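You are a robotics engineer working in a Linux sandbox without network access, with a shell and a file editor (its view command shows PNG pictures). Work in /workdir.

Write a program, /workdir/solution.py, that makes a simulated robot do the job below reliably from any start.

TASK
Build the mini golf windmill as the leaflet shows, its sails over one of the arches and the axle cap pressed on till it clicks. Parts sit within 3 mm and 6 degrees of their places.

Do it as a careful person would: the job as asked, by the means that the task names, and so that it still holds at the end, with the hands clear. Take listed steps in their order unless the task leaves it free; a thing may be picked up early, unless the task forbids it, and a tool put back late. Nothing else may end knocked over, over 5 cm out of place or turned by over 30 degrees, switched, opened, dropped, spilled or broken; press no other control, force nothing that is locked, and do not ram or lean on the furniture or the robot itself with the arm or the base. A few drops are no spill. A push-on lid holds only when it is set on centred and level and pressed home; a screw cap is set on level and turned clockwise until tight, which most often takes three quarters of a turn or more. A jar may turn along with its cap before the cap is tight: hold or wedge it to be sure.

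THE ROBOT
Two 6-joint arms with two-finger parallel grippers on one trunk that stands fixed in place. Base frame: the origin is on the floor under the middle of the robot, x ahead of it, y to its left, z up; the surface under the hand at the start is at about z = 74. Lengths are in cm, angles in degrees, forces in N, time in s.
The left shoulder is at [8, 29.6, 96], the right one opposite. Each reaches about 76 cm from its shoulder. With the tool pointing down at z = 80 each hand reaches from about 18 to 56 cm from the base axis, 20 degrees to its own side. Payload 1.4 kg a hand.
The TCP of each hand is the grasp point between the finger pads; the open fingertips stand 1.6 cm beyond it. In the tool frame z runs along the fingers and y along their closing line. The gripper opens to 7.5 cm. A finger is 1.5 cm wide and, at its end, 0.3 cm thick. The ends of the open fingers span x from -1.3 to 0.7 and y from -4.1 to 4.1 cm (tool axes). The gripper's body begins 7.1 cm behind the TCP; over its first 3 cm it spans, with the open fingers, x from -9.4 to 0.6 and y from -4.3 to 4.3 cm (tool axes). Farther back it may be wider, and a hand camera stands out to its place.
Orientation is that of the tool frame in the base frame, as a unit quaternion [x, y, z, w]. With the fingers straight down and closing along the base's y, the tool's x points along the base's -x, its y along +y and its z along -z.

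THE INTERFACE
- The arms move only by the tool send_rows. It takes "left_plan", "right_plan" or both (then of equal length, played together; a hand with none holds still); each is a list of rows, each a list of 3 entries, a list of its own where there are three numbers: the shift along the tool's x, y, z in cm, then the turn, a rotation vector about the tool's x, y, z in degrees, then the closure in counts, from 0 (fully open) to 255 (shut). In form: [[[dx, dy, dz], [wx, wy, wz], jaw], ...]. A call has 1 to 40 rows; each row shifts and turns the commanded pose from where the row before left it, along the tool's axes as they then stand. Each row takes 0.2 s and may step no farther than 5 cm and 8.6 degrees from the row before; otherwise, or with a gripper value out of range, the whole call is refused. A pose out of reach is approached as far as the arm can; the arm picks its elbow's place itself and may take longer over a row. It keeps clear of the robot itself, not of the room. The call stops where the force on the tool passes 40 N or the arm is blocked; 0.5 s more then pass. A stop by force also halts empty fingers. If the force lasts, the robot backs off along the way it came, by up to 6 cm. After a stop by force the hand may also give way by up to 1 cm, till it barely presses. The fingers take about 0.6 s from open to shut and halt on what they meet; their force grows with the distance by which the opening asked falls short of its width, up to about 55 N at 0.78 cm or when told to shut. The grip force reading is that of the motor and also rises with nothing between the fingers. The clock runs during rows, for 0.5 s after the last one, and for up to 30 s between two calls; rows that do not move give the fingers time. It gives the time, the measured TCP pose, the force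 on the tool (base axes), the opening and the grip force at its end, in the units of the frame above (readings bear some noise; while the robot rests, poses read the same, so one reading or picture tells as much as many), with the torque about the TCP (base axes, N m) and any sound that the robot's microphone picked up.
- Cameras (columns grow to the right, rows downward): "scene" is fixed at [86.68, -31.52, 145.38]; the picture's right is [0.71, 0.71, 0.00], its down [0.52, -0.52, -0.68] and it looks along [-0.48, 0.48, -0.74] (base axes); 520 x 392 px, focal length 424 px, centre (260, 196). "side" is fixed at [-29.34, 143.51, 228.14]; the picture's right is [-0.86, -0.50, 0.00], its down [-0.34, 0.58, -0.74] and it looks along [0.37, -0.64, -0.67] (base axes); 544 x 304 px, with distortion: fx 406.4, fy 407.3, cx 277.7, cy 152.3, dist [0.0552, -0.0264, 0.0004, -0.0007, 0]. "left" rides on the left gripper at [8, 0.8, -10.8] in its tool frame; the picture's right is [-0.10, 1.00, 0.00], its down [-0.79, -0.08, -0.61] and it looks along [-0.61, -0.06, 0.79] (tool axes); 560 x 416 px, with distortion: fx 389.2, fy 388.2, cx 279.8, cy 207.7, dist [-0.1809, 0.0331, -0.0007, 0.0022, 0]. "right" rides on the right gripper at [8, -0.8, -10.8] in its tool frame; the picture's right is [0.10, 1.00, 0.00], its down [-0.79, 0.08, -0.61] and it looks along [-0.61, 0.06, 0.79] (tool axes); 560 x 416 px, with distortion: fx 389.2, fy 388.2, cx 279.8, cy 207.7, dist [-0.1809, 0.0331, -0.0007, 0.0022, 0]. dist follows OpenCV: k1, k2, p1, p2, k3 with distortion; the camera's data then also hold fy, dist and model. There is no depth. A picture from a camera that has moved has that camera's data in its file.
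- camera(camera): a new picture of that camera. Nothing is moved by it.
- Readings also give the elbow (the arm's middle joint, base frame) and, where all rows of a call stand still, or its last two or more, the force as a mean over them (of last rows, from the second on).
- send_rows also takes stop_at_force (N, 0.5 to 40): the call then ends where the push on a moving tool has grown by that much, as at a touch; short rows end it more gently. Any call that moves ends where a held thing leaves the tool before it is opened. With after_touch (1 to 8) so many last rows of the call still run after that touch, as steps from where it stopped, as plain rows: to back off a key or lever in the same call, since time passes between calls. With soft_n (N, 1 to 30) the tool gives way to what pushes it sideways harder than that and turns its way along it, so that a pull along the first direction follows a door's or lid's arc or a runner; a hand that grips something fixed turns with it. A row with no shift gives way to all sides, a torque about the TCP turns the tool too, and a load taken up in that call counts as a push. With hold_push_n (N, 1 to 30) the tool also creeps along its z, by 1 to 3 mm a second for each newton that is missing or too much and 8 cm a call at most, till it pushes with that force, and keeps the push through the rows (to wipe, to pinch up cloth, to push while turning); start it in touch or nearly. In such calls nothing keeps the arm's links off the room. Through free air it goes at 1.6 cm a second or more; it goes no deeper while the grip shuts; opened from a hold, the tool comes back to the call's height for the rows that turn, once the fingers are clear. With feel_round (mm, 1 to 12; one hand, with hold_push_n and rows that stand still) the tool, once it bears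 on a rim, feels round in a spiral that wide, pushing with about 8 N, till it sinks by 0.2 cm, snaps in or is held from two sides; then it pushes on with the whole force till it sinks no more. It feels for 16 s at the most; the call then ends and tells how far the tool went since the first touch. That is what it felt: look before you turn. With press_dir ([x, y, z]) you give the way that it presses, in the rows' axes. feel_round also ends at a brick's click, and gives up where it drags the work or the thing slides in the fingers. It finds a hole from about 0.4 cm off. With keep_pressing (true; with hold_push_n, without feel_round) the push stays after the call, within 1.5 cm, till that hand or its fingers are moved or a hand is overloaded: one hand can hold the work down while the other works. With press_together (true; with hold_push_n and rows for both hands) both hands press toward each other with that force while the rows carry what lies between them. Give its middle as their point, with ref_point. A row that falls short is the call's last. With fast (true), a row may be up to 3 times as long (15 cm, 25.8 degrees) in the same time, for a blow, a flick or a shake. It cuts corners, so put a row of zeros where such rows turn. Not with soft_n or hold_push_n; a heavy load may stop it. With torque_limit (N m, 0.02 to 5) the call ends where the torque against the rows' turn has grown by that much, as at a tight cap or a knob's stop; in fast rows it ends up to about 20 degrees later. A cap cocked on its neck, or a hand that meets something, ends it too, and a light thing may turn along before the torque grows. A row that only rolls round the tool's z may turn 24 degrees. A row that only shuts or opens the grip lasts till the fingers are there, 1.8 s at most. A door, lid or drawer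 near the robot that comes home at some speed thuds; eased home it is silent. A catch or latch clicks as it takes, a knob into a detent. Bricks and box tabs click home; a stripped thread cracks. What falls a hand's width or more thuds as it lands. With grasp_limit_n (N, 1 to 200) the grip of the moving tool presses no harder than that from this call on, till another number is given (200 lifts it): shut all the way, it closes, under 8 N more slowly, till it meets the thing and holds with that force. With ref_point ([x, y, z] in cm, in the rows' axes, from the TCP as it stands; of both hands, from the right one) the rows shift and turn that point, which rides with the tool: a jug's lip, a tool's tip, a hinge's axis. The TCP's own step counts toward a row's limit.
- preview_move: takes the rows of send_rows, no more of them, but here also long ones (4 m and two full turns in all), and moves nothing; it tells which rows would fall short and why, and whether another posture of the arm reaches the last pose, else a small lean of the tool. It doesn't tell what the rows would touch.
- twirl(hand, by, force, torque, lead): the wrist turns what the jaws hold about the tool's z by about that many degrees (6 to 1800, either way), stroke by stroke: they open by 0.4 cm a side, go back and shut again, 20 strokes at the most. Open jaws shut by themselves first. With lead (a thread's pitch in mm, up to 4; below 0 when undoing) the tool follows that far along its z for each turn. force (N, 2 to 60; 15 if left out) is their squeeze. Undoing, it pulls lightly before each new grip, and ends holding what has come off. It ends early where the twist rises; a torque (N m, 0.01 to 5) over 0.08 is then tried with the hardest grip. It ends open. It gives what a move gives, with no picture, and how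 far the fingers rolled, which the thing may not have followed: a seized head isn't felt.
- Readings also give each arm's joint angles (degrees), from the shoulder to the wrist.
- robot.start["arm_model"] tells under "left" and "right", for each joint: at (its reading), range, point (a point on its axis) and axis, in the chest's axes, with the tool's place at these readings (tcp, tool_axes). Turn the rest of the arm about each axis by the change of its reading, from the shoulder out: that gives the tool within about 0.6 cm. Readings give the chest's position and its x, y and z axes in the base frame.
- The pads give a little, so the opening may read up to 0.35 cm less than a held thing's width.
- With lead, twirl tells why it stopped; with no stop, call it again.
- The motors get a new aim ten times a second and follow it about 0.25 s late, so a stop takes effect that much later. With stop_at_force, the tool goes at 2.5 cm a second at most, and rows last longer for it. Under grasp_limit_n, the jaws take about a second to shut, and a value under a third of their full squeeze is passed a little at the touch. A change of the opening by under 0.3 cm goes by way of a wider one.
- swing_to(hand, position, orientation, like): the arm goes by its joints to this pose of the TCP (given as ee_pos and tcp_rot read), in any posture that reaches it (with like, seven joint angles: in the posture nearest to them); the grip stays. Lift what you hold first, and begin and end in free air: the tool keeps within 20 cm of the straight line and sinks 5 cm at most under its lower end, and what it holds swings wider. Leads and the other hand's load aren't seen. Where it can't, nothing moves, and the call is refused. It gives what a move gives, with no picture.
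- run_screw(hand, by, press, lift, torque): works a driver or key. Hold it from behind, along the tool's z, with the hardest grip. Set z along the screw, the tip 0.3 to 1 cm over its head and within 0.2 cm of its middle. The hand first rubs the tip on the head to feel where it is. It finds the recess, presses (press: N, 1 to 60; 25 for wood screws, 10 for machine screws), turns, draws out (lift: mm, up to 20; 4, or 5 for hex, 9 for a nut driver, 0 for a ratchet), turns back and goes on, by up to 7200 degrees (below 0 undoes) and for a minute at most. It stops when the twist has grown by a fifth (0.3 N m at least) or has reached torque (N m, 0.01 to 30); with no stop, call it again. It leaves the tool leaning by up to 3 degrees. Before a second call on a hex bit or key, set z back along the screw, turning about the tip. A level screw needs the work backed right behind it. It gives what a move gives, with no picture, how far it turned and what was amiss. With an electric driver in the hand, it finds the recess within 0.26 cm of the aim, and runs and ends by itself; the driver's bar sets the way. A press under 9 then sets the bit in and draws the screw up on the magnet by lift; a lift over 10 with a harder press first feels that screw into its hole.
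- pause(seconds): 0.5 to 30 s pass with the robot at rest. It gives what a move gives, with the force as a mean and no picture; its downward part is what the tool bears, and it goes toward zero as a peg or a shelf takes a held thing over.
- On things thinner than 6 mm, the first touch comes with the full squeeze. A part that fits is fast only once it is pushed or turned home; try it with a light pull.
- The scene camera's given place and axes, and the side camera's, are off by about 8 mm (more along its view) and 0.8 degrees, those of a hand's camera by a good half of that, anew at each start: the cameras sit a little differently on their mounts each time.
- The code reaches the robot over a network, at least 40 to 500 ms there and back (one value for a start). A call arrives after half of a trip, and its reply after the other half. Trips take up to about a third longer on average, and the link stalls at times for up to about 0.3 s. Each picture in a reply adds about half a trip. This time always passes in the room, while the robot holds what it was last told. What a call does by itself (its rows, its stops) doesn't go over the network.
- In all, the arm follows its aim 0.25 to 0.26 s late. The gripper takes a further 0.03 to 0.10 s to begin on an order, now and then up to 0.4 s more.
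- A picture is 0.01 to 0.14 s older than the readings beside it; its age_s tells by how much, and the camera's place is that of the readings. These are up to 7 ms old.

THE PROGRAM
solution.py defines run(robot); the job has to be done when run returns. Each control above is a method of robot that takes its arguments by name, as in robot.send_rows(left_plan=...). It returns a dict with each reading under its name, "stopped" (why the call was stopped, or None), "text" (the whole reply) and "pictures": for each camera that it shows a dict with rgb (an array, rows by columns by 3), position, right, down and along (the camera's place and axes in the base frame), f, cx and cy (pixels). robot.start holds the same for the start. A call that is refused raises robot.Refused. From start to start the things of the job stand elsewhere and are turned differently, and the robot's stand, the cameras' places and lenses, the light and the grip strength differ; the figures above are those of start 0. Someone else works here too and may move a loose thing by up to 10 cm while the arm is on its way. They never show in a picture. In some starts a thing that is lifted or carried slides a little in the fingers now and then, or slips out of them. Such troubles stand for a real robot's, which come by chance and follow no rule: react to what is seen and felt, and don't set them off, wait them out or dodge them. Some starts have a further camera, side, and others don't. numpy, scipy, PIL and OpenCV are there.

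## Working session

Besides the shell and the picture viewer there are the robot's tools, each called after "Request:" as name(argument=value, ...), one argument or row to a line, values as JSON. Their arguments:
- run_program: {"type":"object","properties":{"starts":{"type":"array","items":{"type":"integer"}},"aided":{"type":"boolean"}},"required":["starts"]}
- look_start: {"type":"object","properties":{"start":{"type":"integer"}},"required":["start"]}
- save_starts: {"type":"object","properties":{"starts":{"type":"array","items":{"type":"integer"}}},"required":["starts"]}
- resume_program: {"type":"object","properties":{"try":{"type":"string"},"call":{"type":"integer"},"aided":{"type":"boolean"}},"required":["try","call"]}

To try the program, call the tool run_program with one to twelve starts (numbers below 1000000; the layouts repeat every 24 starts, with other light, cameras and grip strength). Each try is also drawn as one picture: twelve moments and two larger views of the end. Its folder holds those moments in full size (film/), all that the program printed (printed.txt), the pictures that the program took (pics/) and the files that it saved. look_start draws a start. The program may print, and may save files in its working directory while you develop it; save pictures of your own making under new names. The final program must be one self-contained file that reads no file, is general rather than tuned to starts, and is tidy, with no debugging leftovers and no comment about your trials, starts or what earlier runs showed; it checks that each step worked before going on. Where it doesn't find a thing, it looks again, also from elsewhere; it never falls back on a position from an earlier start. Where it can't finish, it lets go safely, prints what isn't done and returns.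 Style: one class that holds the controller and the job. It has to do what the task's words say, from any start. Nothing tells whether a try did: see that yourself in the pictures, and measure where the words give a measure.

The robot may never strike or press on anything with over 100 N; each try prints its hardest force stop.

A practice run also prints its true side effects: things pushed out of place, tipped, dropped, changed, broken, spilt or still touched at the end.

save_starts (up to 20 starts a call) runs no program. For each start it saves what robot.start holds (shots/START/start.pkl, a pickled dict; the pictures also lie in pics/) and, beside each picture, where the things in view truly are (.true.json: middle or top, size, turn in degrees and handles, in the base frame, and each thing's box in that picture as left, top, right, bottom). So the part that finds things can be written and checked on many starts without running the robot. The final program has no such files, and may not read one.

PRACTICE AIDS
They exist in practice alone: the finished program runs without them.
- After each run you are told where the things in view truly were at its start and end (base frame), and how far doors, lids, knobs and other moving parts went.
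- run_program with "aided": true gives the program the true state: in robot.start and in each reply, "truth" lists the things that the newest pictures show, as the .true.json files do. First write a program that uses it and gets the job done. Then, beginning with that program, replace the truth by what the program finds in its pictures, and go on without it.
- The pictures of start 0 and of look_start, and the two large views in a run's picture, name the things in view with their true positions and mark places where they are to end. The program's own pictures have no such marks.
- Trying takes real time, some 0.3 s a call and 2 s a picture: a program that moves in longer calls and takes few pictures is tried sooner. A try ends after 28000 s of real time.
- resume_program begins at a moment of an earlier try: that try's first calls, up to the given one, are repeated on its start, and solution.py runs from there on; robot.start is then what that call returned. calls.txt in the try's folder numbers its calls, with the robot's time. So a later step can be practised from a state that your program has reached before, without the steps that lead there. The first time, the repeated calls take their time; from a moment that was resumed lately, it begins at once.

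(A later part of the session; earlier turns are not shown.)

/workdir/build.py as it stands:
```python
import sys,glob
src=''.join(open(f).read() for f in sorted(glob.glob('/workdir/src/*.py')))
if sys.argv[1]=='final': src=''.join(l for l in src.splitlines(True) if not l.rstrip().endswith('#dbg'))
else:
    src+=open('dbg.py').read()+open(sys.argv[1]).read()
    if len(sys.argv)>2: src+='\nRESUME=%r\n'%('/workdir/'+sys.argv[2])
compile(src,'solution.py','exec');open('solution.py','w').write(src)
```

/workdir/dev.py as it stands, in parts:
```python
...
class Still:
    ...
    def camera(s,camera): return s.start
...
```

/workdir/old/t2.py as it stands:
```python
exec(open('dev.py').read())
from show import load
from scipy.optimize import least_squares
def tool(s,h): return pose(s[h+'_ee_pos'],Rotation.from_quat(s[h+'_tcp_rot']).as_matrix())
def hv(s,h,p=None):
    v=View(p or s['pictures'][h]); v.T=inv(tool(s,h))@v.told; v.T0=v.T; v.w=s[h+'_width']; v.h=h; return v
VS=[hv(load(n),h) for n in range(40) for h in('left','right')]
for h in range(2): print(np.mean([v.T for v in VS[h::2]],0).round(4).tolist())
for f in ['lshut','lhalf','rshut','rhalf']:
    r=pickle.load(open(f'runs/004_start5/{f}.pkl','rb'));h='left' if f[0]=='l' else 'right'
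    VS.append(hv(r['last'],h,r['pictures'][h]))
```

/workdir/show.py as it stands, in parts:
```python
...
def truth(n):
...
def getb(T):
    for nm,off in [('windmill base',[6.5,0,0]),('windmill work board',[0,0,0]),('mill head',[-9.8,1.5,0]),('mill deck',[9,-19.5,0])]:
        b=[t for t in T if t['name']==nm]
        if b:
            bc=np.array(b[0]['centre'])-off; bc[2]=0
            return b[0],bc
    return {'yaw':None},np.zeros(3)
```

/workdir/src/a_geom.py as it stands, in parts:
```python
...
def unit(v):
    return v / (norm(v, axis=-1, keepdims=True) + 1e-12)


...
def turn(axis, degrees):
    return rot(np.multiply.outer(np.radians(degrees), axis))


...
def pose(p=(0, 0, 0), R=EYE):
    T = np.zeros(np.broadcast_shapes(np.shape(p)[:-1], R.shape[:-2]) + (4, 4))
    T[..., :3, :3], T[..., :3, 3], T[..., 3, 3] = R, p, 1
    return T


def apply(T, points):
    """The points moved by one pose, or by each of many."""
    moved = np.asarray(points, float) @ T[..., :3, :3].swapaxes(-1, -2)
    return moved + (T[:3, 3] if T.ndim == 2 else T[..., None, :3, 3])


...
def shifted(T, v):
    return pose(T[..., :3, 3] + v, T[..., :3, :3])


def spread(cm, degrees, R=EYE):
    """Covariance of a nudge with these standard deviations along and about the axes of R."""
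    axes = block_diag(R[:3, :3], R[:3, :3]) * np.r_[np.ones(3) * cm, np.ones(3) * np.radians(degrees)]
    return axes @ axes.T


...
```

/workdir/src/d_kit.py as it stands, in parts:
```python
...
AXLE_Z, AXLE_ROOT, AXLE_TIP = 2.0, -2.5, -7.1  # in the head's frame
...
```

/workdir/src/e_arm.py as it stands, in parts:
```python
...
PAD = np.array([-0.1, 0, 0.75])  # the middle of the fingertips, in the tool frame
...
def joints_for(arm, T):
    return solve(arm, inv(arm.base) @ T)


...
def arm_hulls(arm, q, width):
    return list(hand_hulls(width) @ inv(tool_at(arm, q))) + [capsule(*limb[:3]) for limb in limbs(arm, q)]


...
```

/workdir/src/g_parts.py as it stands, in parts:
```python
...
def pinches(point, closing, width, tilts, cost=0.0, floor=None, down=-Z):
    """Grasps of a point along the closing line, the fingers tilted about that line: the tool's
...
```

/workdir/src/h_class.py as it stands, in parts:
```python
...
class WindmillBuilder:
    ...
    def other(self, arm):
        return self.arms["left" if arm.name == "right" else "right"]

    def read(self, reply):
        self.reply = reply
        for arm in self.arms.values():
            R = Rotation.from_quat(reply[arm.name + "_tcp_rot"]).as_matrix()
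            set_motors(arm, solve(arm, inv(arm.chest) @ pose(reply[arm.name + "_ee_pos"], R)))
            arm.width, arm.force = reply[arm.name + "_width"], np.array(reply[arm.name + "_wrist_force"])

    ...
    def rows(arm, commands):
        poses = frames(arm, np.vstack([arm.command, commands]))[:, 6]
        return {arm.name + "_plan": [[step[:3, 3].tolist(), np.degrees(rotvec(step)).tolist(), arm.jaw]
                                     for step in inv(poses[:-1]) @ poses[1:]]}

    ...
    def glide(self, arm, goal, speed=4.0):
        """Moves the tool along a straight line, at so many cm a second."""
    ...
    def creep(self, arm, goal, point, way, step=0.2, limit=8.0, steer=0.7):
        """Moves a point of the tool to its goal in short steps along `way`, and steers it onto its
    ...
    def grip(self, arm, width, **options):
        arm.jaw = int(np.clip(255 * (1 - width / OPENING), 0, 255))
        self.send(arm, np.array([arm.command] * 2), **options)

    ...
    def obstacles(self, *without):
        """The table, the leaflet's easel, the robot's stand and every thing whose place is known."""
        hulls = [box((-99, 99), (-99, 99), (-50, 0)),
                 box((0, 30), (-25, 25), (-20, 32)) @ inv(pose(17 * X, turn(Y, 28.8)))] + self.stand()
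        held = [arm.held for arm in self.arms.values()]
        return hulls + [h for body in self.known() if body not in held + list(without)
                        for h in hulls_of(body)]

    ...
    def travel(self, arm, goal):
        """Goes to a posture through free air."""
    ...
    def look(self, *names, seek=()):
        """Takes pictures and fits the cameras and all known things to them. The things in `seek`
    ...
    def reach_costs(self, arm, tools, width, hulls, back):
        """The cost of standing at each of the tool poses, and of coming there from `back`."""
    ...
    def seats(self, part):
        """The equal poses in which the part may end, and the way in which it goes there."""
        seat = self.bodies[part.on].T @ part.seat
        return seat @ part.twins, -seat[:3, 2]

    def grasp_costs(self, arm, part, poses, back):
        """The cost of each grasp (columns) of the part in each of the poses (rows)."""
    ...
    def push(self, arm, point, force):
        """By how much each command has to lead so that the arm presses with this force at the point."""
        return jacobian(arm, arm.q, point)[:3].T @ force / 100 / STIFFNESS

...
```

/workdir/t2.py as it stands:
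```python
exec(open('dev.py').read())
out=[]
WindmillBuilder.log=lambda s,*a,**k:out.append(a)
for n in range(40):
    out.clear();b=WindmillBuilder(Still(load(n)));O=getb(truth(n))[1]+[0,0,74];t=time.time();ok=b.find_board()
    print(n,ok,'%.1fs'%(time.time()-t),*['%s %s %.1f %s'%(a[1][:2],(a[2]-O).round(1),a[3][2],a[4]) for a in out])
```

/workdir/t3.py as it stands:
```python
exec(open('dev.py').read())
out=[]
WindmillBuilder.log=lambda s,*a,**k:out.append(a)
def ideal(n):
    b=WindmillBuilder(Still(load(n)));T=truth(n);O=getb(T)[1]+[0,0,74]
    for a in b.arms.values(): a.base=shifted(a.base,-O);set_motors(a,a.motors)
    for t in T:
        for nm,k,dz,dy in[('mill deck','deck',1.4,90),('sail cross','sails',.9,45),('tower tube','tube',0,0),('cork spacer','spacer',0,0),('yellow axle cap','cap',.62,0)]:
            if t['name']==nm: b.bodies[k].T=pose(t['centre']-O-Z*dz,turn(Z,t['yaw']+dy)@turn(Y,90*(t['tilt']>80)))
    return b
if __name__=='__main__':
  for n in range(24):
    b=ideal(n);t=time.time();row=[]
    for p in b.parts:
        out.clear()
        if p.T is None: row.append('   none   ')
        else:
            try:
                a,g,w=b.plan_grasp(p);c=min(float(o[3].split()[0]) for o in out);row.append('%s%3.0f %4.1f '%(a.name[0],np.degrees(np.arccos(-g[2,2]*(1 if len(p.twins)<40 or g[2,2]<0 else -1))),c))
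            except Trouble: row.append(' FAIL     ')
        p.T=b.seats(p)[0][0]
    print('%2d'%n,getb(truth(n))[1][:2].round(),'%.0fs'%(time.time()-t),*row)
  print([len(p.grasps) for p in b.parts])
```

```bash
cd /workdir && grep "measure\|confirm\|STATE\|gripped\|PUSH\|SOUND\|creep" runs/012_start5/log.txt | cut -c1-200 | sed 's/ sd \[[^]]*\]//' | tail -50
```

```text
1    8     0 confirm cap 1.00/21 [-18.46  -4.1    0.  ] est-true [-0.14  0.    0.05] true [-18.3  -4.1   0.6] tilt 0 yaw -94.0
2    9     0   creep [ 0.07  0.11 -1.43  0.3  -0.73 -0.06] lead 0.12 [ 0.2 -1.   1.1]
2   10     0   creep [ 0.05  0.16 -0.99  0.53 -0.72  0.03] lead 0.18 [-1.4 -1.2  1.4]
2   11     0   creep [ 0.1  -0.05 -0.52 -0.02 -0.39  0.19] lead 0.22 [ 0.2 -0.6  0.8]
2   12     0   creep [ 0.   -0.05 -0.   -0.01 -0.27  0.31] lead 0.20 [ 0.3 -0.1  2.2]
1   13     0 confirm cap 0.00/0 [-18.46  -4.1    0.  ] est-true [-0.14  0.    0.05] true [-18.3  -4.1   0.6] tilt 0 yaw -94.0
2   14     0   creep [-0.   -0.01 -0.35 -0.06 -0.32  0.47] lead 0.02 [-0.6 -0.8  1.5]
2   15     0   creep [-0.01  0.01 -0.14 -0.08 -0.32  0.36] lead 0.06 [ 0.4 -0.2  0.2]
2   16     0   creep [-0.02 -0.05  0.02 -0.19 -0.2   0.36] lead 0.04 [ 0.1 -0.9  6.2]
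1   17     0 gripped 2.72 15.6 [ 0.02 -0.05 -0.02  0.26 -0.2  -0.32]
1   22     1 STATE cap call 22 t 591.0
1   24     1 measure cap 0.80/60 [-2.85  0.2  -0.17 -0.01 -1.48 -1.22] grip [-0.3  -0.1   1.55] est-true [-0.1   0.05 -0.08] true [-2.8  0.2 21.4] tilt 91 yaw -91.0
2   25     1   creep [ 0.86  0.18 -0.19 -0.68  1.59  1.81] lead 0.05 [ 0.8  2.1 -0.9]
2   26     1   creep [ 0.59  0.11 -0.21 -0.71  1.2   1.35] lead 0.08 [-1.  -1.1 -0.7]
2   27     1   creep [ 0.29  0.04  0.03 -0.6   0.71  0.66] lead 0.09 [-0.7 -1.4  0.5]
2   28     1   creep [ 0.04 -0.1  -0.12 -0.81  0.81  0.55] lead 0.13 [-1.4 -2.  -0.8]
1   30     1 measure cap 0.95/60 [-1.66  0.19  0.13 -0.   -0.92 -0.35] grip [-0.28 -0.02  1.46] est-true [0.06 0.07 0.03] true [-1.8  0.2 21.6] tilt 90 yaw -91.0
2   31     1   creep [ 0.43  0.01 -0.05  0.03  0.77  0.55] lead 0.12 [-0.3  1.1 -0.5]
2   32     1   creep [0.27 0.06 0.13 0.25 0.31 0.29] lead 0.11 [ 0.1  0.6 -1.9]
2   33     1   creep [0.1  0.04 0.13 0.36 0.04 0.28] lead 0.09 [-0.6  1.  -1.2]
2   34     1   creep [ 0.06  0.05  0.1   0.36 -0.12  0.23] lead 0.15 [ 0.3 -0.5 -2.9]
1   36     1 measure cap 0.95/61 [-1.17  0.09 -0.11  0.   -0.01 -0.26] grip [-0.21 -0.08  1.47] est-true [ 0.06  0.05 -0.02] true [-1.3  0.1 21.4] tilt 89 yaw -92.0
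2   37     1   creep [ 0.58  0.04  0.03 -0.28 -0.1   0.45] lead 0.03 [-0.5 -0.9 -2.3]
2   38     1   creep [ 0.53  0.04  0.08 -0.23 -0.02  0.21] lead 0.16 [ 0.9 -0.3  0.1]
2   39     1   creep [ 0.34  0.08  0.09 -0.35 -0.26  0.06] lead 0.13 [-0.6 -1.4 -1.4]
2   40     1   creep [ 0.16 -0.01 -0.04 -0.62 -0.18  0.03] lead 0.09 [-1.3 -1.7 -0.2]
2   41     1   creep [-0.01  0.04 -0.01 -0.09 -0.07  0.01] lead 0.07 [-1.8 -0.7  0.9]
1   43     1 measure cap 0.94/62 [-0.41  0.03  0.06 -0.01 -0.36 -0.35] grip [-0.27 -0.02  1.45] est-true [ 0.03  0.   -0.09] true [-0.4  0.1 21.7] tilt 89 yaw -91.0
2   44     1   creep [0.26 0.1  0.1  0.08 0.11 0.46] lead 0.15 [-2.9 -2.3  1. ]
2   45     1   creep [-0.02  0.03 -0.01 -0.2   0.34  0.49] lead 0.13 [-2.6 -2.3  1.4]
1   47     2 measure cap 0.97/58 [-0.05 -0.04 -0.04 -0.01 -1.18  0.49] grip [-0.29 -0.11  1.45] est-true [ 0.05 -0.11 -0.14] true [ 0.1  0.2 21.7] tilt 89 yaw -91.0
1   47     2 STATE cap in call 47 t 606.5
1   48     2 PUSH 2 [0.08 0.11 1.27] F [-1.6 -2.  -0.8]
1   50     2 measure cap 0.98/49 [-0.09 -0.03 -0.02  0.   -0.64  0.49] grip [-0.21 -0.14  1.45] est-true [ 0.04 -0.08 -0.17] true [ 0.2  0.2 21.8] tilt 89 yaw -91.0
1   51     2 PUSH 4 [0.14 0.2  0.67] F [-1.1  0.8  0.1]
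1   53     2 measure cap 0.99/61 [-0.09 -0.03 -0.01 -0.02 -1.38  0.  ] grip [-0.2  -0.09  1.45] est-true [ 0.01 -0.01 -0.14] true [ 0.3  0.1 21.8] tilt 89 yaw -91.0
1   54     2 PUSH 6 [0.04 0.17 1.45] F [-0.4  1.4 -0.9]
1   56     2 measure cap 0.94/50 [-0.08 -0.01  0.08 -0.02 -1.46 -0.02] grip [-0.17 -0.13  1.45] est-true [-0.03  0.03 -0.17] true [ 0.5  0.1 22. ] tilt 89 yaw -91.0
1   57     2 PUSH 8 [0.14 0.17 1.43] F [-1.1  0.3 -0.2]
1   59     2 measure cap 0.92/51 [-0.11 -0.02  0.06 -0.02 -1.44 -0.04] grip [-0.15 -0.08  1.45] est-true [ 0.01  0.   -0.16] true [ 0.5  0.1 22. ] tilt 89 yaw -91.0
1   60     2 PUSH 10 [0.08 0.24 1.44] F [-0.6  0.1 -0.5]
1   62     2 measure cap 0.95/44 [-0.03 -0.07 -0.06  0.   -2.14  0.88] grip [-0.12 -0.08  1.52] est-true [-0.02  0.1  -0.22] true [ 0.7 -0.1 22. ] tilt 89 yaw -92.0
1   63     2 PUSH 12 [0.01 0.2  2.44] F [-0.7  0.2  0. ]
1   65     3 measure cap 0.91/44 [-0.04 -0.08 -0.04 -0.02 -2.52  0.43] grip [-0.08 -0.11  1.46] est-true [-0.04  0.08 -0.14] true [ 0.8 -0.1 22. ] tilt 90 yaw -91.0
1   66     3 PUSH 14 [0.04 0.29 2.57] F [-0.4  0.1 -1.7]
1   68     3 measure cap 0.91/38 [-0.06 -0.1  -0.01 -0.   -3.86  1.02] grip [-0.01 -0.05  1.42] est-true [-0.07  0.13 -0.14] true [ 0.9 -0.2 22.1] tilt 90 yaw -92.0
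1   69     3 PUSH 0 [0.82 0.54 4.15] F [ 0.2 -1.6 -0.8]
1   71     3 measure cap 0.93/51 [-0.24  0.02 -0.14  0.02 -3.71  1.44] grip [-0.42 -0.2   1.65] est-true [ 0.07  0.01 -0.04] true [ 0.4  0.1 21.8] tilt 89 yaw -91.0
1   75     3 STATE cap done call 75 t 623.2
```

```bash
cd /workdir && cat > m4.py <<'E'
def main(b):
    cap, head = b.bodies["cap"], b.bodies["head"]
    arm = b.arms["right"]; o = b.other(arm)
    b.glide(arm, shifted(arm.tool, -0.2 * X))
    tools = head.T @ head.grasps
    cost = b.reach_costs(o, tools, 7, b.obstacles(head) + arm_hulls(arm, arm.q, arm.width), 6 * Z)
    i = cost.argmin(); tool = tools[i]; b.log("hold", cost.min(), tool[:3, 2], lvl=0)
    b.travel(o, joints_for(o, shifted(tool, 6.5 * Z)))
    b.look("left", "right")
    b.creep(o, head.T @ head.grasps[i], PAD, -Z, step=0.4)
    b.grip(o, 0, grasp_limit_n=15); b.look("left", "right", "scene"); b.save("hold")
    c1, c2 = arm.command, o.command
    way = X
    for f in list(range(2, 31, 2)) + [0]:
        n1, n2 = c1 + b.push(arm, cap.T[:3, 3], way * f), c2 + b.push(o, apply(o.tool, PAD), -way * f)
        b.read(b.robot.send_rows(**b.rows(arm, np.array([n1] * 2)), **b.rows(o, np.array([n2] * 2))))
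        arm.command, o.command = n1, n2
        b.log("PUSH", f, arm.tool[:3, 3], o.tool[:3, 3], "F", arm.force, o.force, b.reply.get("heard"))
        b.robot.camera(camera="scene"); b.log("   ", b.tru(cap), b.tru(head))
        if b.reply.get("heard"): break
E
python3 build.py m4.py runs/012_start5/state_cap_in.pkl
```

```text
(no output)
```

Request:
resume_program(
  try="012_start5",
  call=586,
  aided=true,
)

```text
start 5: the program ran to its end; ended at 608 s after 1 calls; force stops 0; side effects: mill cap is still touched; picture: runs/013_start5/film.png
truly, at the start (base frame, cm): plain mill wall middle [47.0, 27.0, 80.0], turned 0.0 degrees; arched mill wall middle [28.5, 24.0, 78.7], turned -90.0 degrees; plain mill wall middle [47.0, 21.0, 80.0], turned 0.0 degrees; arched mill wall middle [34.5, 24.0, 78.7], turned -90.0 degrees; mill deck middle [48.0, -15.5, 76.0], turned -90.0 degrees; tower tube middle [21.8, 13.4, 78.8], turned -55.0 degrees; mill head middle [29.2, 5.5, 78.9], turned -90.0 degrees; cork spacer middle [32.2, 11.7, 75.4], turned 148.0 degrees; sail cross middle [32.5, -15.0, 75.5], turned -90.0 degrees; yellow axle cap middle [20.7, -0.1, 74.6], turned -94.0 degrees; green long-sleeved shirt middle [38.1, 45.1, 76.6], its own corners (two of the hem, then the upper outer ends) [[33.5, 44.5, 74.3], [33.0, 48.9, 74.1], [40.6, 51.2, 75.6], [46.0, 41.5, 74.4]], the middle of its top edge [41.4, 54.9, 74.2], 17% lying open; windmill base middle [45.5, 4.0, 75.5], turned -90.0 degrees; windmill work board middle [39.0, 4.0, 75.5], turned -90.0 degrees; red t-shirt middle [35.2, -38.0, 76.2], its own corners (two of the hem, then the upper outer ends) [[30.1, -40.4, 74.3], [35.6, -37.4, 74.2], [38.4, -44.2, 74.1], [30.8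, -26.5, 74.1]], the middle of its top edge [39.7, -34.5, 74.2], 22% lying open; windmill leaflet middle [67.5, 5.1, 87.3], turned -93.0 degrees; folded t-shirt middle [61.1, -35.0, 77.1], turned -89.0 degrees
truly, at the end (base frame, cm): plain mill wall middle [45.6, 7.8, 80.2], turned 0.0 degrees; arched mill wall middle [42.4, 4.0, 80.1], turned -90.0 degrees; plain mill wall middle [45.6, 0.2, 80.2], turned 0.0 degrees; arched mill wall middle [48.8, 4.0, 80.1], turned -90.0 degrees; mill deck middle [45.7, 4.1, 85.3], turned -90.0 degrees; tower tube middle [45.8, 4.1, 89.1], turned 2.0 degrees; mill head middle [43.7, 4.2, 95.4], turned -90.0 degrees; cork spacer middle [42.7, 4.2, 95.6], turned 90.0 degrees; sail cross middle [41.0, 4.2, 95.6], turned -90.0 degrees; yellow axle cap middle [39.1, 4.2, 95.7], turned -91.0 degrees; windmill base middle [45.5, 4.0, 75.5], turned -90.0 degrees; windmill work board middle [39.0, 4.0, 75.5], turned -90.0 degrees; windmill leaflet middle [67.5, 5.1, 87.3], turned -93.0 degrees; green long-sleeved shirt middle [38.1, 45.1, 76.6], its own corners (two of the hem, then the upper outer ends) [[33.5, 44.5, 74.3], [33.0, 48.9, 74.1], [40.6, 51.2, 75.6], [46.0, 41.5, 74.4]], the middle of its top edge [41.4, 54.9, 74.2], 17% lying open
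hold inf [0.02 0.01 1.  ]
Traceback (most recent call last):
  File "solution.py", line 1438, in run
    main(b)
    ~~~~^^^
  File "solution.py", line 1451, in main
    b.travel(o, joints_for(o, shifted(tool, 6.5 * Z)))
    ~~~~~~~~^^^^^^^^^^^^^^^^^^^^^^^^^^^^^^^^^^^^^^^^^^
  File "solution.py", line 1021, in travel
    stops, path = [arm.q] + self.route(arm, goal), []
                            ~~~~~~~~~~^^^^^^^^^^^
  File "solution.py", line 1015, in route
    raise Trouble(f"the {arm.name} arm has no free way")
RuntimeError: the left arm has no free way
```

```bash
cd /workdir && grep -v "send\|creep" runs/013_start5/log.txt | cut -c1-200 | sed 's/est-true \[[^]]*\]//g' | tail -50
```

```text
0    1     0 hold inf [0.02 0.01 1.  ]
Traceback (most recent call last):
  File "solution.py", line 1438, in run
    main(b)
    ~~~~^^^
  File "solution.py", line 1451, in main
    b.travel(o, joints_for(o, shifted(tool, 6.5 * Z)))
    ~~~~~~~~^^^^^^^^^^^^^^^^^^^^^^^^^^^^^^^^^^^^^^^^^^
  File "solution.py", line 1021, in travel
    stops, path = [arm.q] + self.route(arm, goal), []
                            ~~~~~~~~~~^^^^^^^^^^^
  File "solution.py", line 1015, in route
    raise Trouble(f"the {arm.name} arm has no free way")
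RuntimeError: the left arm has no free way
```

```bash
cd /workdir && cat > t9.py <<'E'
exec(open('t3.py').read().split("if __name__")[0])
for n in (0,4,7,15,1,12,5,9,23):
    b=ideal(n)
    for p in b.parts: p.T=b.seats(p)[0][0]
    head=b.bodies['head'];cap=b.bodies['cap'];print(n,getb(truth(n))[1][:2].round())
    for o in b.arms.values():
        a=b.other(o);seats,way=b.seats(cap);c=b.grasp_costs(a,cap,seats,-3*way);i,k=np.unravel_index(c.argmin(),c.shape)
        H=b.obstacles(head)+arm_hulls(a,joints_for(a,seats[i]@cap.grasps[k]),2.8);row=[]
        for psi in (50,60,70,80,90,100):
            n_=turn(Z,o.side*(90-psi))@X;P=np.array([2.5,o.side*2.48,2])+0.45*n_
            G=np.array([g[0] for g in pinches(P,n_,0,np.arange(-180,180,10))]);G=G@pose(Z*.5);G=G[G[:,1,2]*o.side<-.3]
            cost=b.reach_costs(o,head.T@G,0,H,2*n_);j=cost.argmin()
            row.append('%d: %.2f (%3.0f %s)'%(psi,cost[j],np.degrees(np.arcsin(-G[j,2,2])),'up' if G[j,2,0]>0 else 'dn'))
        t=b.bodies['tube'];cost=b.reach_costs(o,head.T@head.grasps,7,H,3*Z).min()
        print('  brace',o.name,'cap %.2f'%c.min(),*row,'head %.2f'%cost)
E
python3 t9.py
```

```text
0 [49.  9.]
  brace left cap 0.02 50: 0.51 ( 30 dn) 60: 0.24 ( 30 dn) 70: 0.31 ( 30 dn) 80: 0.65 ( 30 dn) 90: inf (-70 dn) 100: inf (-70 dn) head inf
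  brace right cap 0.02 50: 1.08 ( 40 dn) 60: inf ( 60 up) 70: 1.10 ( 20 dn) 80: 0.46 ( 10 dn) 90: 1.03 ( 10 dn) 100: inf ( 70 up) head inf
4 [49.  4.]
  brace left cap 0.02 50: 0.52 ( 30 dn) 60: 0.24 ( 30 dn) 70: 0.29 ( 30 dn) 80: 0.55 ( 30 dn) 90: 2.19 ( 20 up) 100: inf (-70 dn) head inf
  brace right cap 0.02 50: 0.72 ( 40 dn) 60: 0.89 ( 40 dn) 70: 1.01 ( 30 dn) 80: 0.50 ( 20 dn) 90: 1.35 ( 10 dn) 100: inf ( 70 up) head inf
7 [49. -6.]
  brace left cap 0.02 50: 0.54 ( 30 dn) 60: 0.28 ( 30 dn) 70: 0.40 ( 30 dn) 80: 0.50 ( 10 dn) 90: 1.15 ( 10 dn) 100: inf (-70 dn) head inf
  brace right cap 0.02 50: 0.38 ( 50 dn) 60: 0.66 ( 40 dn) 70: 0.64 ( 40 dn) 80: 0.71 ( 30 dn) 90: inf ( 70 up) 100: inf ( 70 up) head inf
15 [ 44. -11.]
  brace left cap 0.05 50: 0.53 ( 30 dn) 60: 0.24 ( 30 dn) 70: 0.26 ( 30 dn) 80: 0.28 ( 30 dn) 90: 0.39 ( 20 dn) 100: 1.73 ( 10 dn) head inf
  brace right cap 0.02 50: 0.16 ( 50 dn) 60: 0.18 ( 50 dn) 70: 0.22 ( 50 dn) 80: 0.31 ( 40 dn) 90: 0.57 ( 40 up) 100: inf ( 70 up) head inf
1 [ 39. -11.]
  brace left cap 0.06 50: 0.51 ( 30 dn) 60: 0.21 ( 30 dn) 70: 0.14 ( 40 dn) 80: 0.12 ( 30 dn) 90: 0.17 ( 30 dn) 100: 0.51 ( 20 dn) head inf
  brace right cap 0.03 50: 0.12 ( 60 dn) 60: 0.09 ( 60 dn) 70: 0.12 ( 50 dn) 80: 0.13 ( 50 dn) 90: 0.23 ( 40 up) 100: 0.87 ( 50 up) head inf
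12 [34.  9.]
  brace left cap 0.05 50: 0.36 ( 50 dn) 60: 0.15 ( 60 dn) 70: 0.08 ( 40 dn) 80: 0.08 ( 50 dn) 90: 0.11 ( 40 dn) 100: 0.20 ( 50 up) head inf
  brace right cap 0.07 50: 0.15 ( 50 dn) 60: 0.16 ( 50 dn) 70: 0.13 ( 50 dn) 80: 0.13 ( 50 dn) 90: 0.10 ( 30 dn) 100: 0.16 ( 30 dn) head inf
5 [39.  4.]
  brace left cap 0.04 50: 0.37 ( 50 dn) 60: 0.19 ( 40 dn) 70: 0.09 ( 40 dn) 80: 0.11 ( 40 dn) 90: 0.15 ( 40 dn) 100: 0.37 ( 40 up) head inf
  brace right cap 0.05 50: 0.16 ( 50 dn) 60: 0.18 ( 50 dn) 70: 0.17 ( 50 dn) 80: 0.19 ( 40 dn) 90: 0.17 ( 30 dn) 100: 0.40 ( 30 dn) head inf
9 [44. -1.]
  brace left cap 0.03 50: 0.46 ( 50 dn) 60: 0.21 ( 30 dn) 70: 0.15 ( 40 dn) 80: 0.18 ( 30 dn) 90: 0.41 ( 30 dn) 100: inf (-70 dn) head inf
  brace right cap 0.02 50: 0.20 ( 50 dn) 60: 0.25 ( 50 dn) 70: 0.35 ( 50 dn) 80: 0.32 ( 40 dn) 90: 0.43 ( 30 dn) 100: inf ( 70 up) head inf
23 [44.  9.]
  brace left cap 0.02 50: 0.40 ( 50 dn) 60: 0.21 ( 40 dn) 70: 0.13 ( 40 dn) 80: 0.23 ( 40 dn) 90: 0.48 ( 40 up) 100: inf (-70 dn) head inf
  brace right cap 0.04 50: 0.63 ( 40 dn) 60: 0.67 ( 40 dn) 70: 0.56 ( 40 dn) 80: 0.32 ( 20 dn) 90: 0.38 ( 20 dn) 100: inf ( 70 up) head inf
```

```bash
cd /workdir && cat > m4.py <<'E'
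def main(b):
    cap, head = b.bodies["cap"], b.bodies["head"]
    arm = b.arms["right"]; o = b.other(arm)
    b.glide(arm, shifted(arm.tool, -0.5 * X)); head.cov = spread(0.2, 1); b.look("left", "right"); b.look("left", "right"); b.look("left", "right")
    edge = np.array([2.5, o.side * 2.48, AXLE_Z]); n_ = turn(Z, o.side * 10) @ X
    G = np.array([g[0] for g in pinches(edge + 0.45 * n_, n_, 0, np.arange(-180, 180, 10))]) @ pose(0.8 * Z); G = G[G[:, 1, 2] * o.side < -0.8]
    cost = b.reach_costs(o, head.T @ G, 0, b.obstacles(head) + arm_hulls(arm, arm.q, arm.width), 2 * X)
    i = cost.argmin(); tool = head.T @ G[i]; b.log("hold", cost.min(), tool[:3, 2], lvl=0)
    b.grip(o, 0)
    b.travel(o, joints_for(o, shifted(tool, 2 * X)))
    b.look("left", "right")
    b.creep(o, head.T @ G[i], 0 * X, -X, step=0.25)
    b.look("left", "right", "scene"); b.save("hold")
    c1, c2 = arm.command, o.command
    way = unit(apply(head.T, edge) - apply(arm.tool, PAD))
    for f in list(range(2, 31, 2)) + [0]:
        n1, n2 = c1 + b.push(arm, apply(arm.tool, PAD), way * f), c2 + b.push(o, o.tool[:3, 3], -way * f)
        b.read(b.robot.send_rows(**b.rows(arm, np.array([n1] * 2)), **b.rows(o, np.array([n2] * 2))))
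        arm.command, o.command = n1, n2; heard = b.reply.get("heard")
        b.log("PUSH", f, arm.tool[:3, 3], o.tool[:3, 3], "F", arm.force, o.force, heard)
        b.robot.camera(camera="left"); b.robot.camera(camera="right"); b.log("   ", b.tru(cap), b.tru(head))
        if heard: break
E
python3 build.py m4.py runs/012_start5/state_cap_in.pkl
```

```text
(no output)
```

Request:
resume_program(
  try="012_start5",
  call=586,
  aided=true,
)

```text
start 5: the program ran to its end; ended at 645 s after 56 calls; force stops 0; side effects: mill cap is still touched; mill head is still touched; picture: runs/014_start5/film.png
truly, at the start (base frame, cm): plain mill wall middle [47.0, 27.0, 80.0], turned 0.0 degrees; arched mill wall middle [28.5, 24.0, 78.7], turned -90.0 degrees; plain mill wall middle [47.0, 21.0, 80.0], turned 0.0 degrees; arched mill wall middle [34.5, 24.0, 78.7], turned -90.0 degrees; mill deck middle [48.0, -15.5, 76.0], turned -90.0 degrees; tower tube middle [21.8, 13.4, 78.8], turned -55.0 degrees; mill head middle [29.2, 5.5, 78.9], turned -90.0 degrees; cork spacer middle [32.2, 11.7, 75.4], turned 148.0 degrees; sail cross middle [32.5, -15.0, 75.5], turned -90.0 degrees; yellow axle cap middle [20.7, -0.1, 74.6], turned -94.0 degrees; green long-sleeved shirt middle [38.1, 45.1, 76.6], its own corners (two of the hem, then the upper outer ends) [[33.5, 44.5, 74.3], [33.0, 48.9, 74.1], [40.6, 51.2, 75.6], [46.0, 41.5, 74.4]], the middle of its top edge [41.4, 54.9, 74.2], 17% lying open; windmill base middle [45.5, 4.0, 75.5], turned -90.0 degrees; windmill work board middle [39.0, 4.0, 75.5], turned -90.0 degrees; red t-shirt middle [35.2, -38.0, 76.2], its own corners (two of the hem, then the upper outer ends) [[30.1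, -40.4, 74.3], [35.6, -37.4, 74.2], [38.4, -44.2, 74.1], [30.8, -26.5, 74.1]], the middle of its top edge [39.7, -34.5, 74.2], 22% lying open; windmill leaflet middle [67.5, 5.1, 87.3], turned -93.0 degrees; folded t-shirt middle [61.1, -35.0, 77.1], turned -89.0 degrees
truly, at the end (base frame, cm): plain mill wall middle [45.6, 7.7, 80.2], turned 0.0 degrees; arched mill wall middle [42.3, 4.0, 80.1], turned -90.0 degrees; plain mill wall middle [45.6, 0.1, 80.2], turned 0.0 degrees; arched mill wall middle [48.7, 3.9, 80.1], turned -90.0 degrees; mill deck middle [45.6, 3.9, 85.3], turned -90.0 degrees; tower tube middle [45.7, 3.9, 89.0], turned 0.0 degrees; mill head middle [43.4, 3.9, 95.3], turned -92.0 degrees; cork spacer middle [42.4, 4.0, 95.4], turned 88.0 degrees; sail cross middle [40.7, 4.1, 95.4], turned -92.0 degrees; yellow axle cap middle [38.9, 4.1, 95.5], turned -91.0 degrees; windmill base middle [45.5, 4.0, 75.5], turned -90.0 degrees; windmill work board middle [39.0, 4.0, 75.5], turned -90.0 degrees; windmill leaflet middle [67.5, 5.1, 87.3], turned -93.0 degrees; green long-sleeved shirt middle [38.1, 45.1, 76.6], its own corners (two of the hem, then the upper outer ends) [[33.5, 44.5, 74.3], [33.0, 48.9, 74.1], [40.6, 51.2, 75.6], [46.0, 41.5, 74.4]], the middle of its top edge [41.4, 54.9, 74.2], 17% lying open
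hold 0.10591778812416694 [ 0.15 -0.86 -0.5 ]
SOUND heard: snap
```

```bash
cd /workdir && grep -v "send\|creep\|look\|bobo" runs/014_start5/log.txt | cut -c1-200 | sed 's/est-true \[[^]]*\]//g' | tail -50
```

```text
0    7     1 hold 0.10591778812416694 [ 0.15 -0.86 -0.5 ]
1    9     1 travel left 2 16 [-16.19  27.55  89.6   25.62  51.67  45.91] [11.75  2.7  21.38]
1   23     1 STATE hold call 23 t 626.9
1   24     1 PUSH 2 [-1.22  0.23 21.56] [ 9.77  2.57 21.51] F [-1.  -0.6 -1.7] [3.7 0.  0. ] None
1   26     1      true [-0.2  0.2 21.5] tilt 89 yaw -91.0  true [ 4.4  0.1 21.3] tilt 90 yaw -91.0
1   27     1 PUSH 4 [-1.12  0.16 21.59] [ 9.76  2.51 21.49] F [-2.2 -1.5 -2.4] [4.6 0.9 1.2] None
1   29     1      true [-0.2  0.2 21.5] tilt 89 yaw -91.0  true [ 4.4  0.1 21.3] tilt 90 yaw -91.0
1   30     1 PUSH 6 [-1.08  0.12 21.59] [ 9.75  2.42 21.49] F [-2.5 -0.8 -1.4] [5.9 1.1 0.5] None
1   32     1      true [-0.2  0.2 21.5] tilt 89 yaw -91.0  true [ 4.4  0.1 21.3] tilt 90 yaw -92.0
1   33     1 PUSH 8 [-1.08  0.09 21.58] [ 9.74  2.45 21.46] F [-2.7  0.4 -1.3] [ 1.4  1.3 -0.6] None
1   35     1      true [-0.2  0.2 21.5] tilt 89 yaw -91.0  true [ 4.4  0.1 21.3] tilt 90 yaw -92.0
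1   36     1 PUSH 10 [-1.03  0.05 21.61] [ 9.7   2.38 21.49] F [-5.3 -1.5 -1.9] [ 4.   1.7 -0.2] None
1   38     1      true [-0.2  0.2 21.5] tilt 89 yaw -91.0  true [ 4.4  0.1 21.3] tilt 90 yaw -91.0
1   39     1 PUSH 12 [-1.02  0.02 21.58] [ 9.7   2.4  21.47] F [-5.1 -3.4 -0.3] [7.5 1.3 3.1] None
1   41     2      true [-0.2  0.2 21.5] tilt 89 yaw -91.0  true [ 4.4  0.  21.3] tilt 90 yaw -91.0
1   42     2 PUSH 14 [-0.96 -0.03 21.57] [ 9.69  2.33 21.45] F [-5.6 -3.5 -0.2] [7.  1.6 3.4] None
1   44     2      true [-0.1  0.1 21.5] tilt 89 yaw -91.0  true [ 4.4  0.  21.3] tilt 90 yaw -91.0
1   45     2 PUSH 16 [-0.93 -0.03 21.56] [ 9.64  2.29 21.49] F [-8.1 -4.1 -0.9] [3.5 1.7 0.1] None
1   47     2      true [-0.1  0.2 21.5] tilt 89 yaw -91.0  true [ 4.4  0.  21.3] tilt 90 yaw -91.0
1   48     2 PUSH 18 [-0.9  -0.04 21.53] [ 9.57  2.25 21.44] F [-9.2 -2.9  0.4] [7.1 3.5 0.5] None
1   50     2      true [-0.1  0.1 21.5] tilt 89 yaw -91.0  true [ 4.4  0.  21.3] tilt 90 yaw -91.0
1   51     2 PUSH 20 [-0.87 -0.08 21.55] [ 9.54  2.18 21.4 ] F [-10.6  -2.1  -0.9] [10.1  2.1  2. ] None
1   53     2      true [-0.1  0.1 21.5] tilt 89 yaw -91.0  true [ 4.4  0.  21.3] tilt 90 yaw -92.0
0   54     2 SOUND heard: snap
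1   54     2 PUSH 22 [-0.84 -0.14 21.53] [ 9.52  2.11 21.43] F [-9.7 -4.4  1. ] [8.5 3.3 1. ] snap
1   56     2      true [-0.1  0.1 21.5] tilt 89 yaw -91.0  true [ 4.4 -0.1 21.3] tilt 90 yaw -92.0
```

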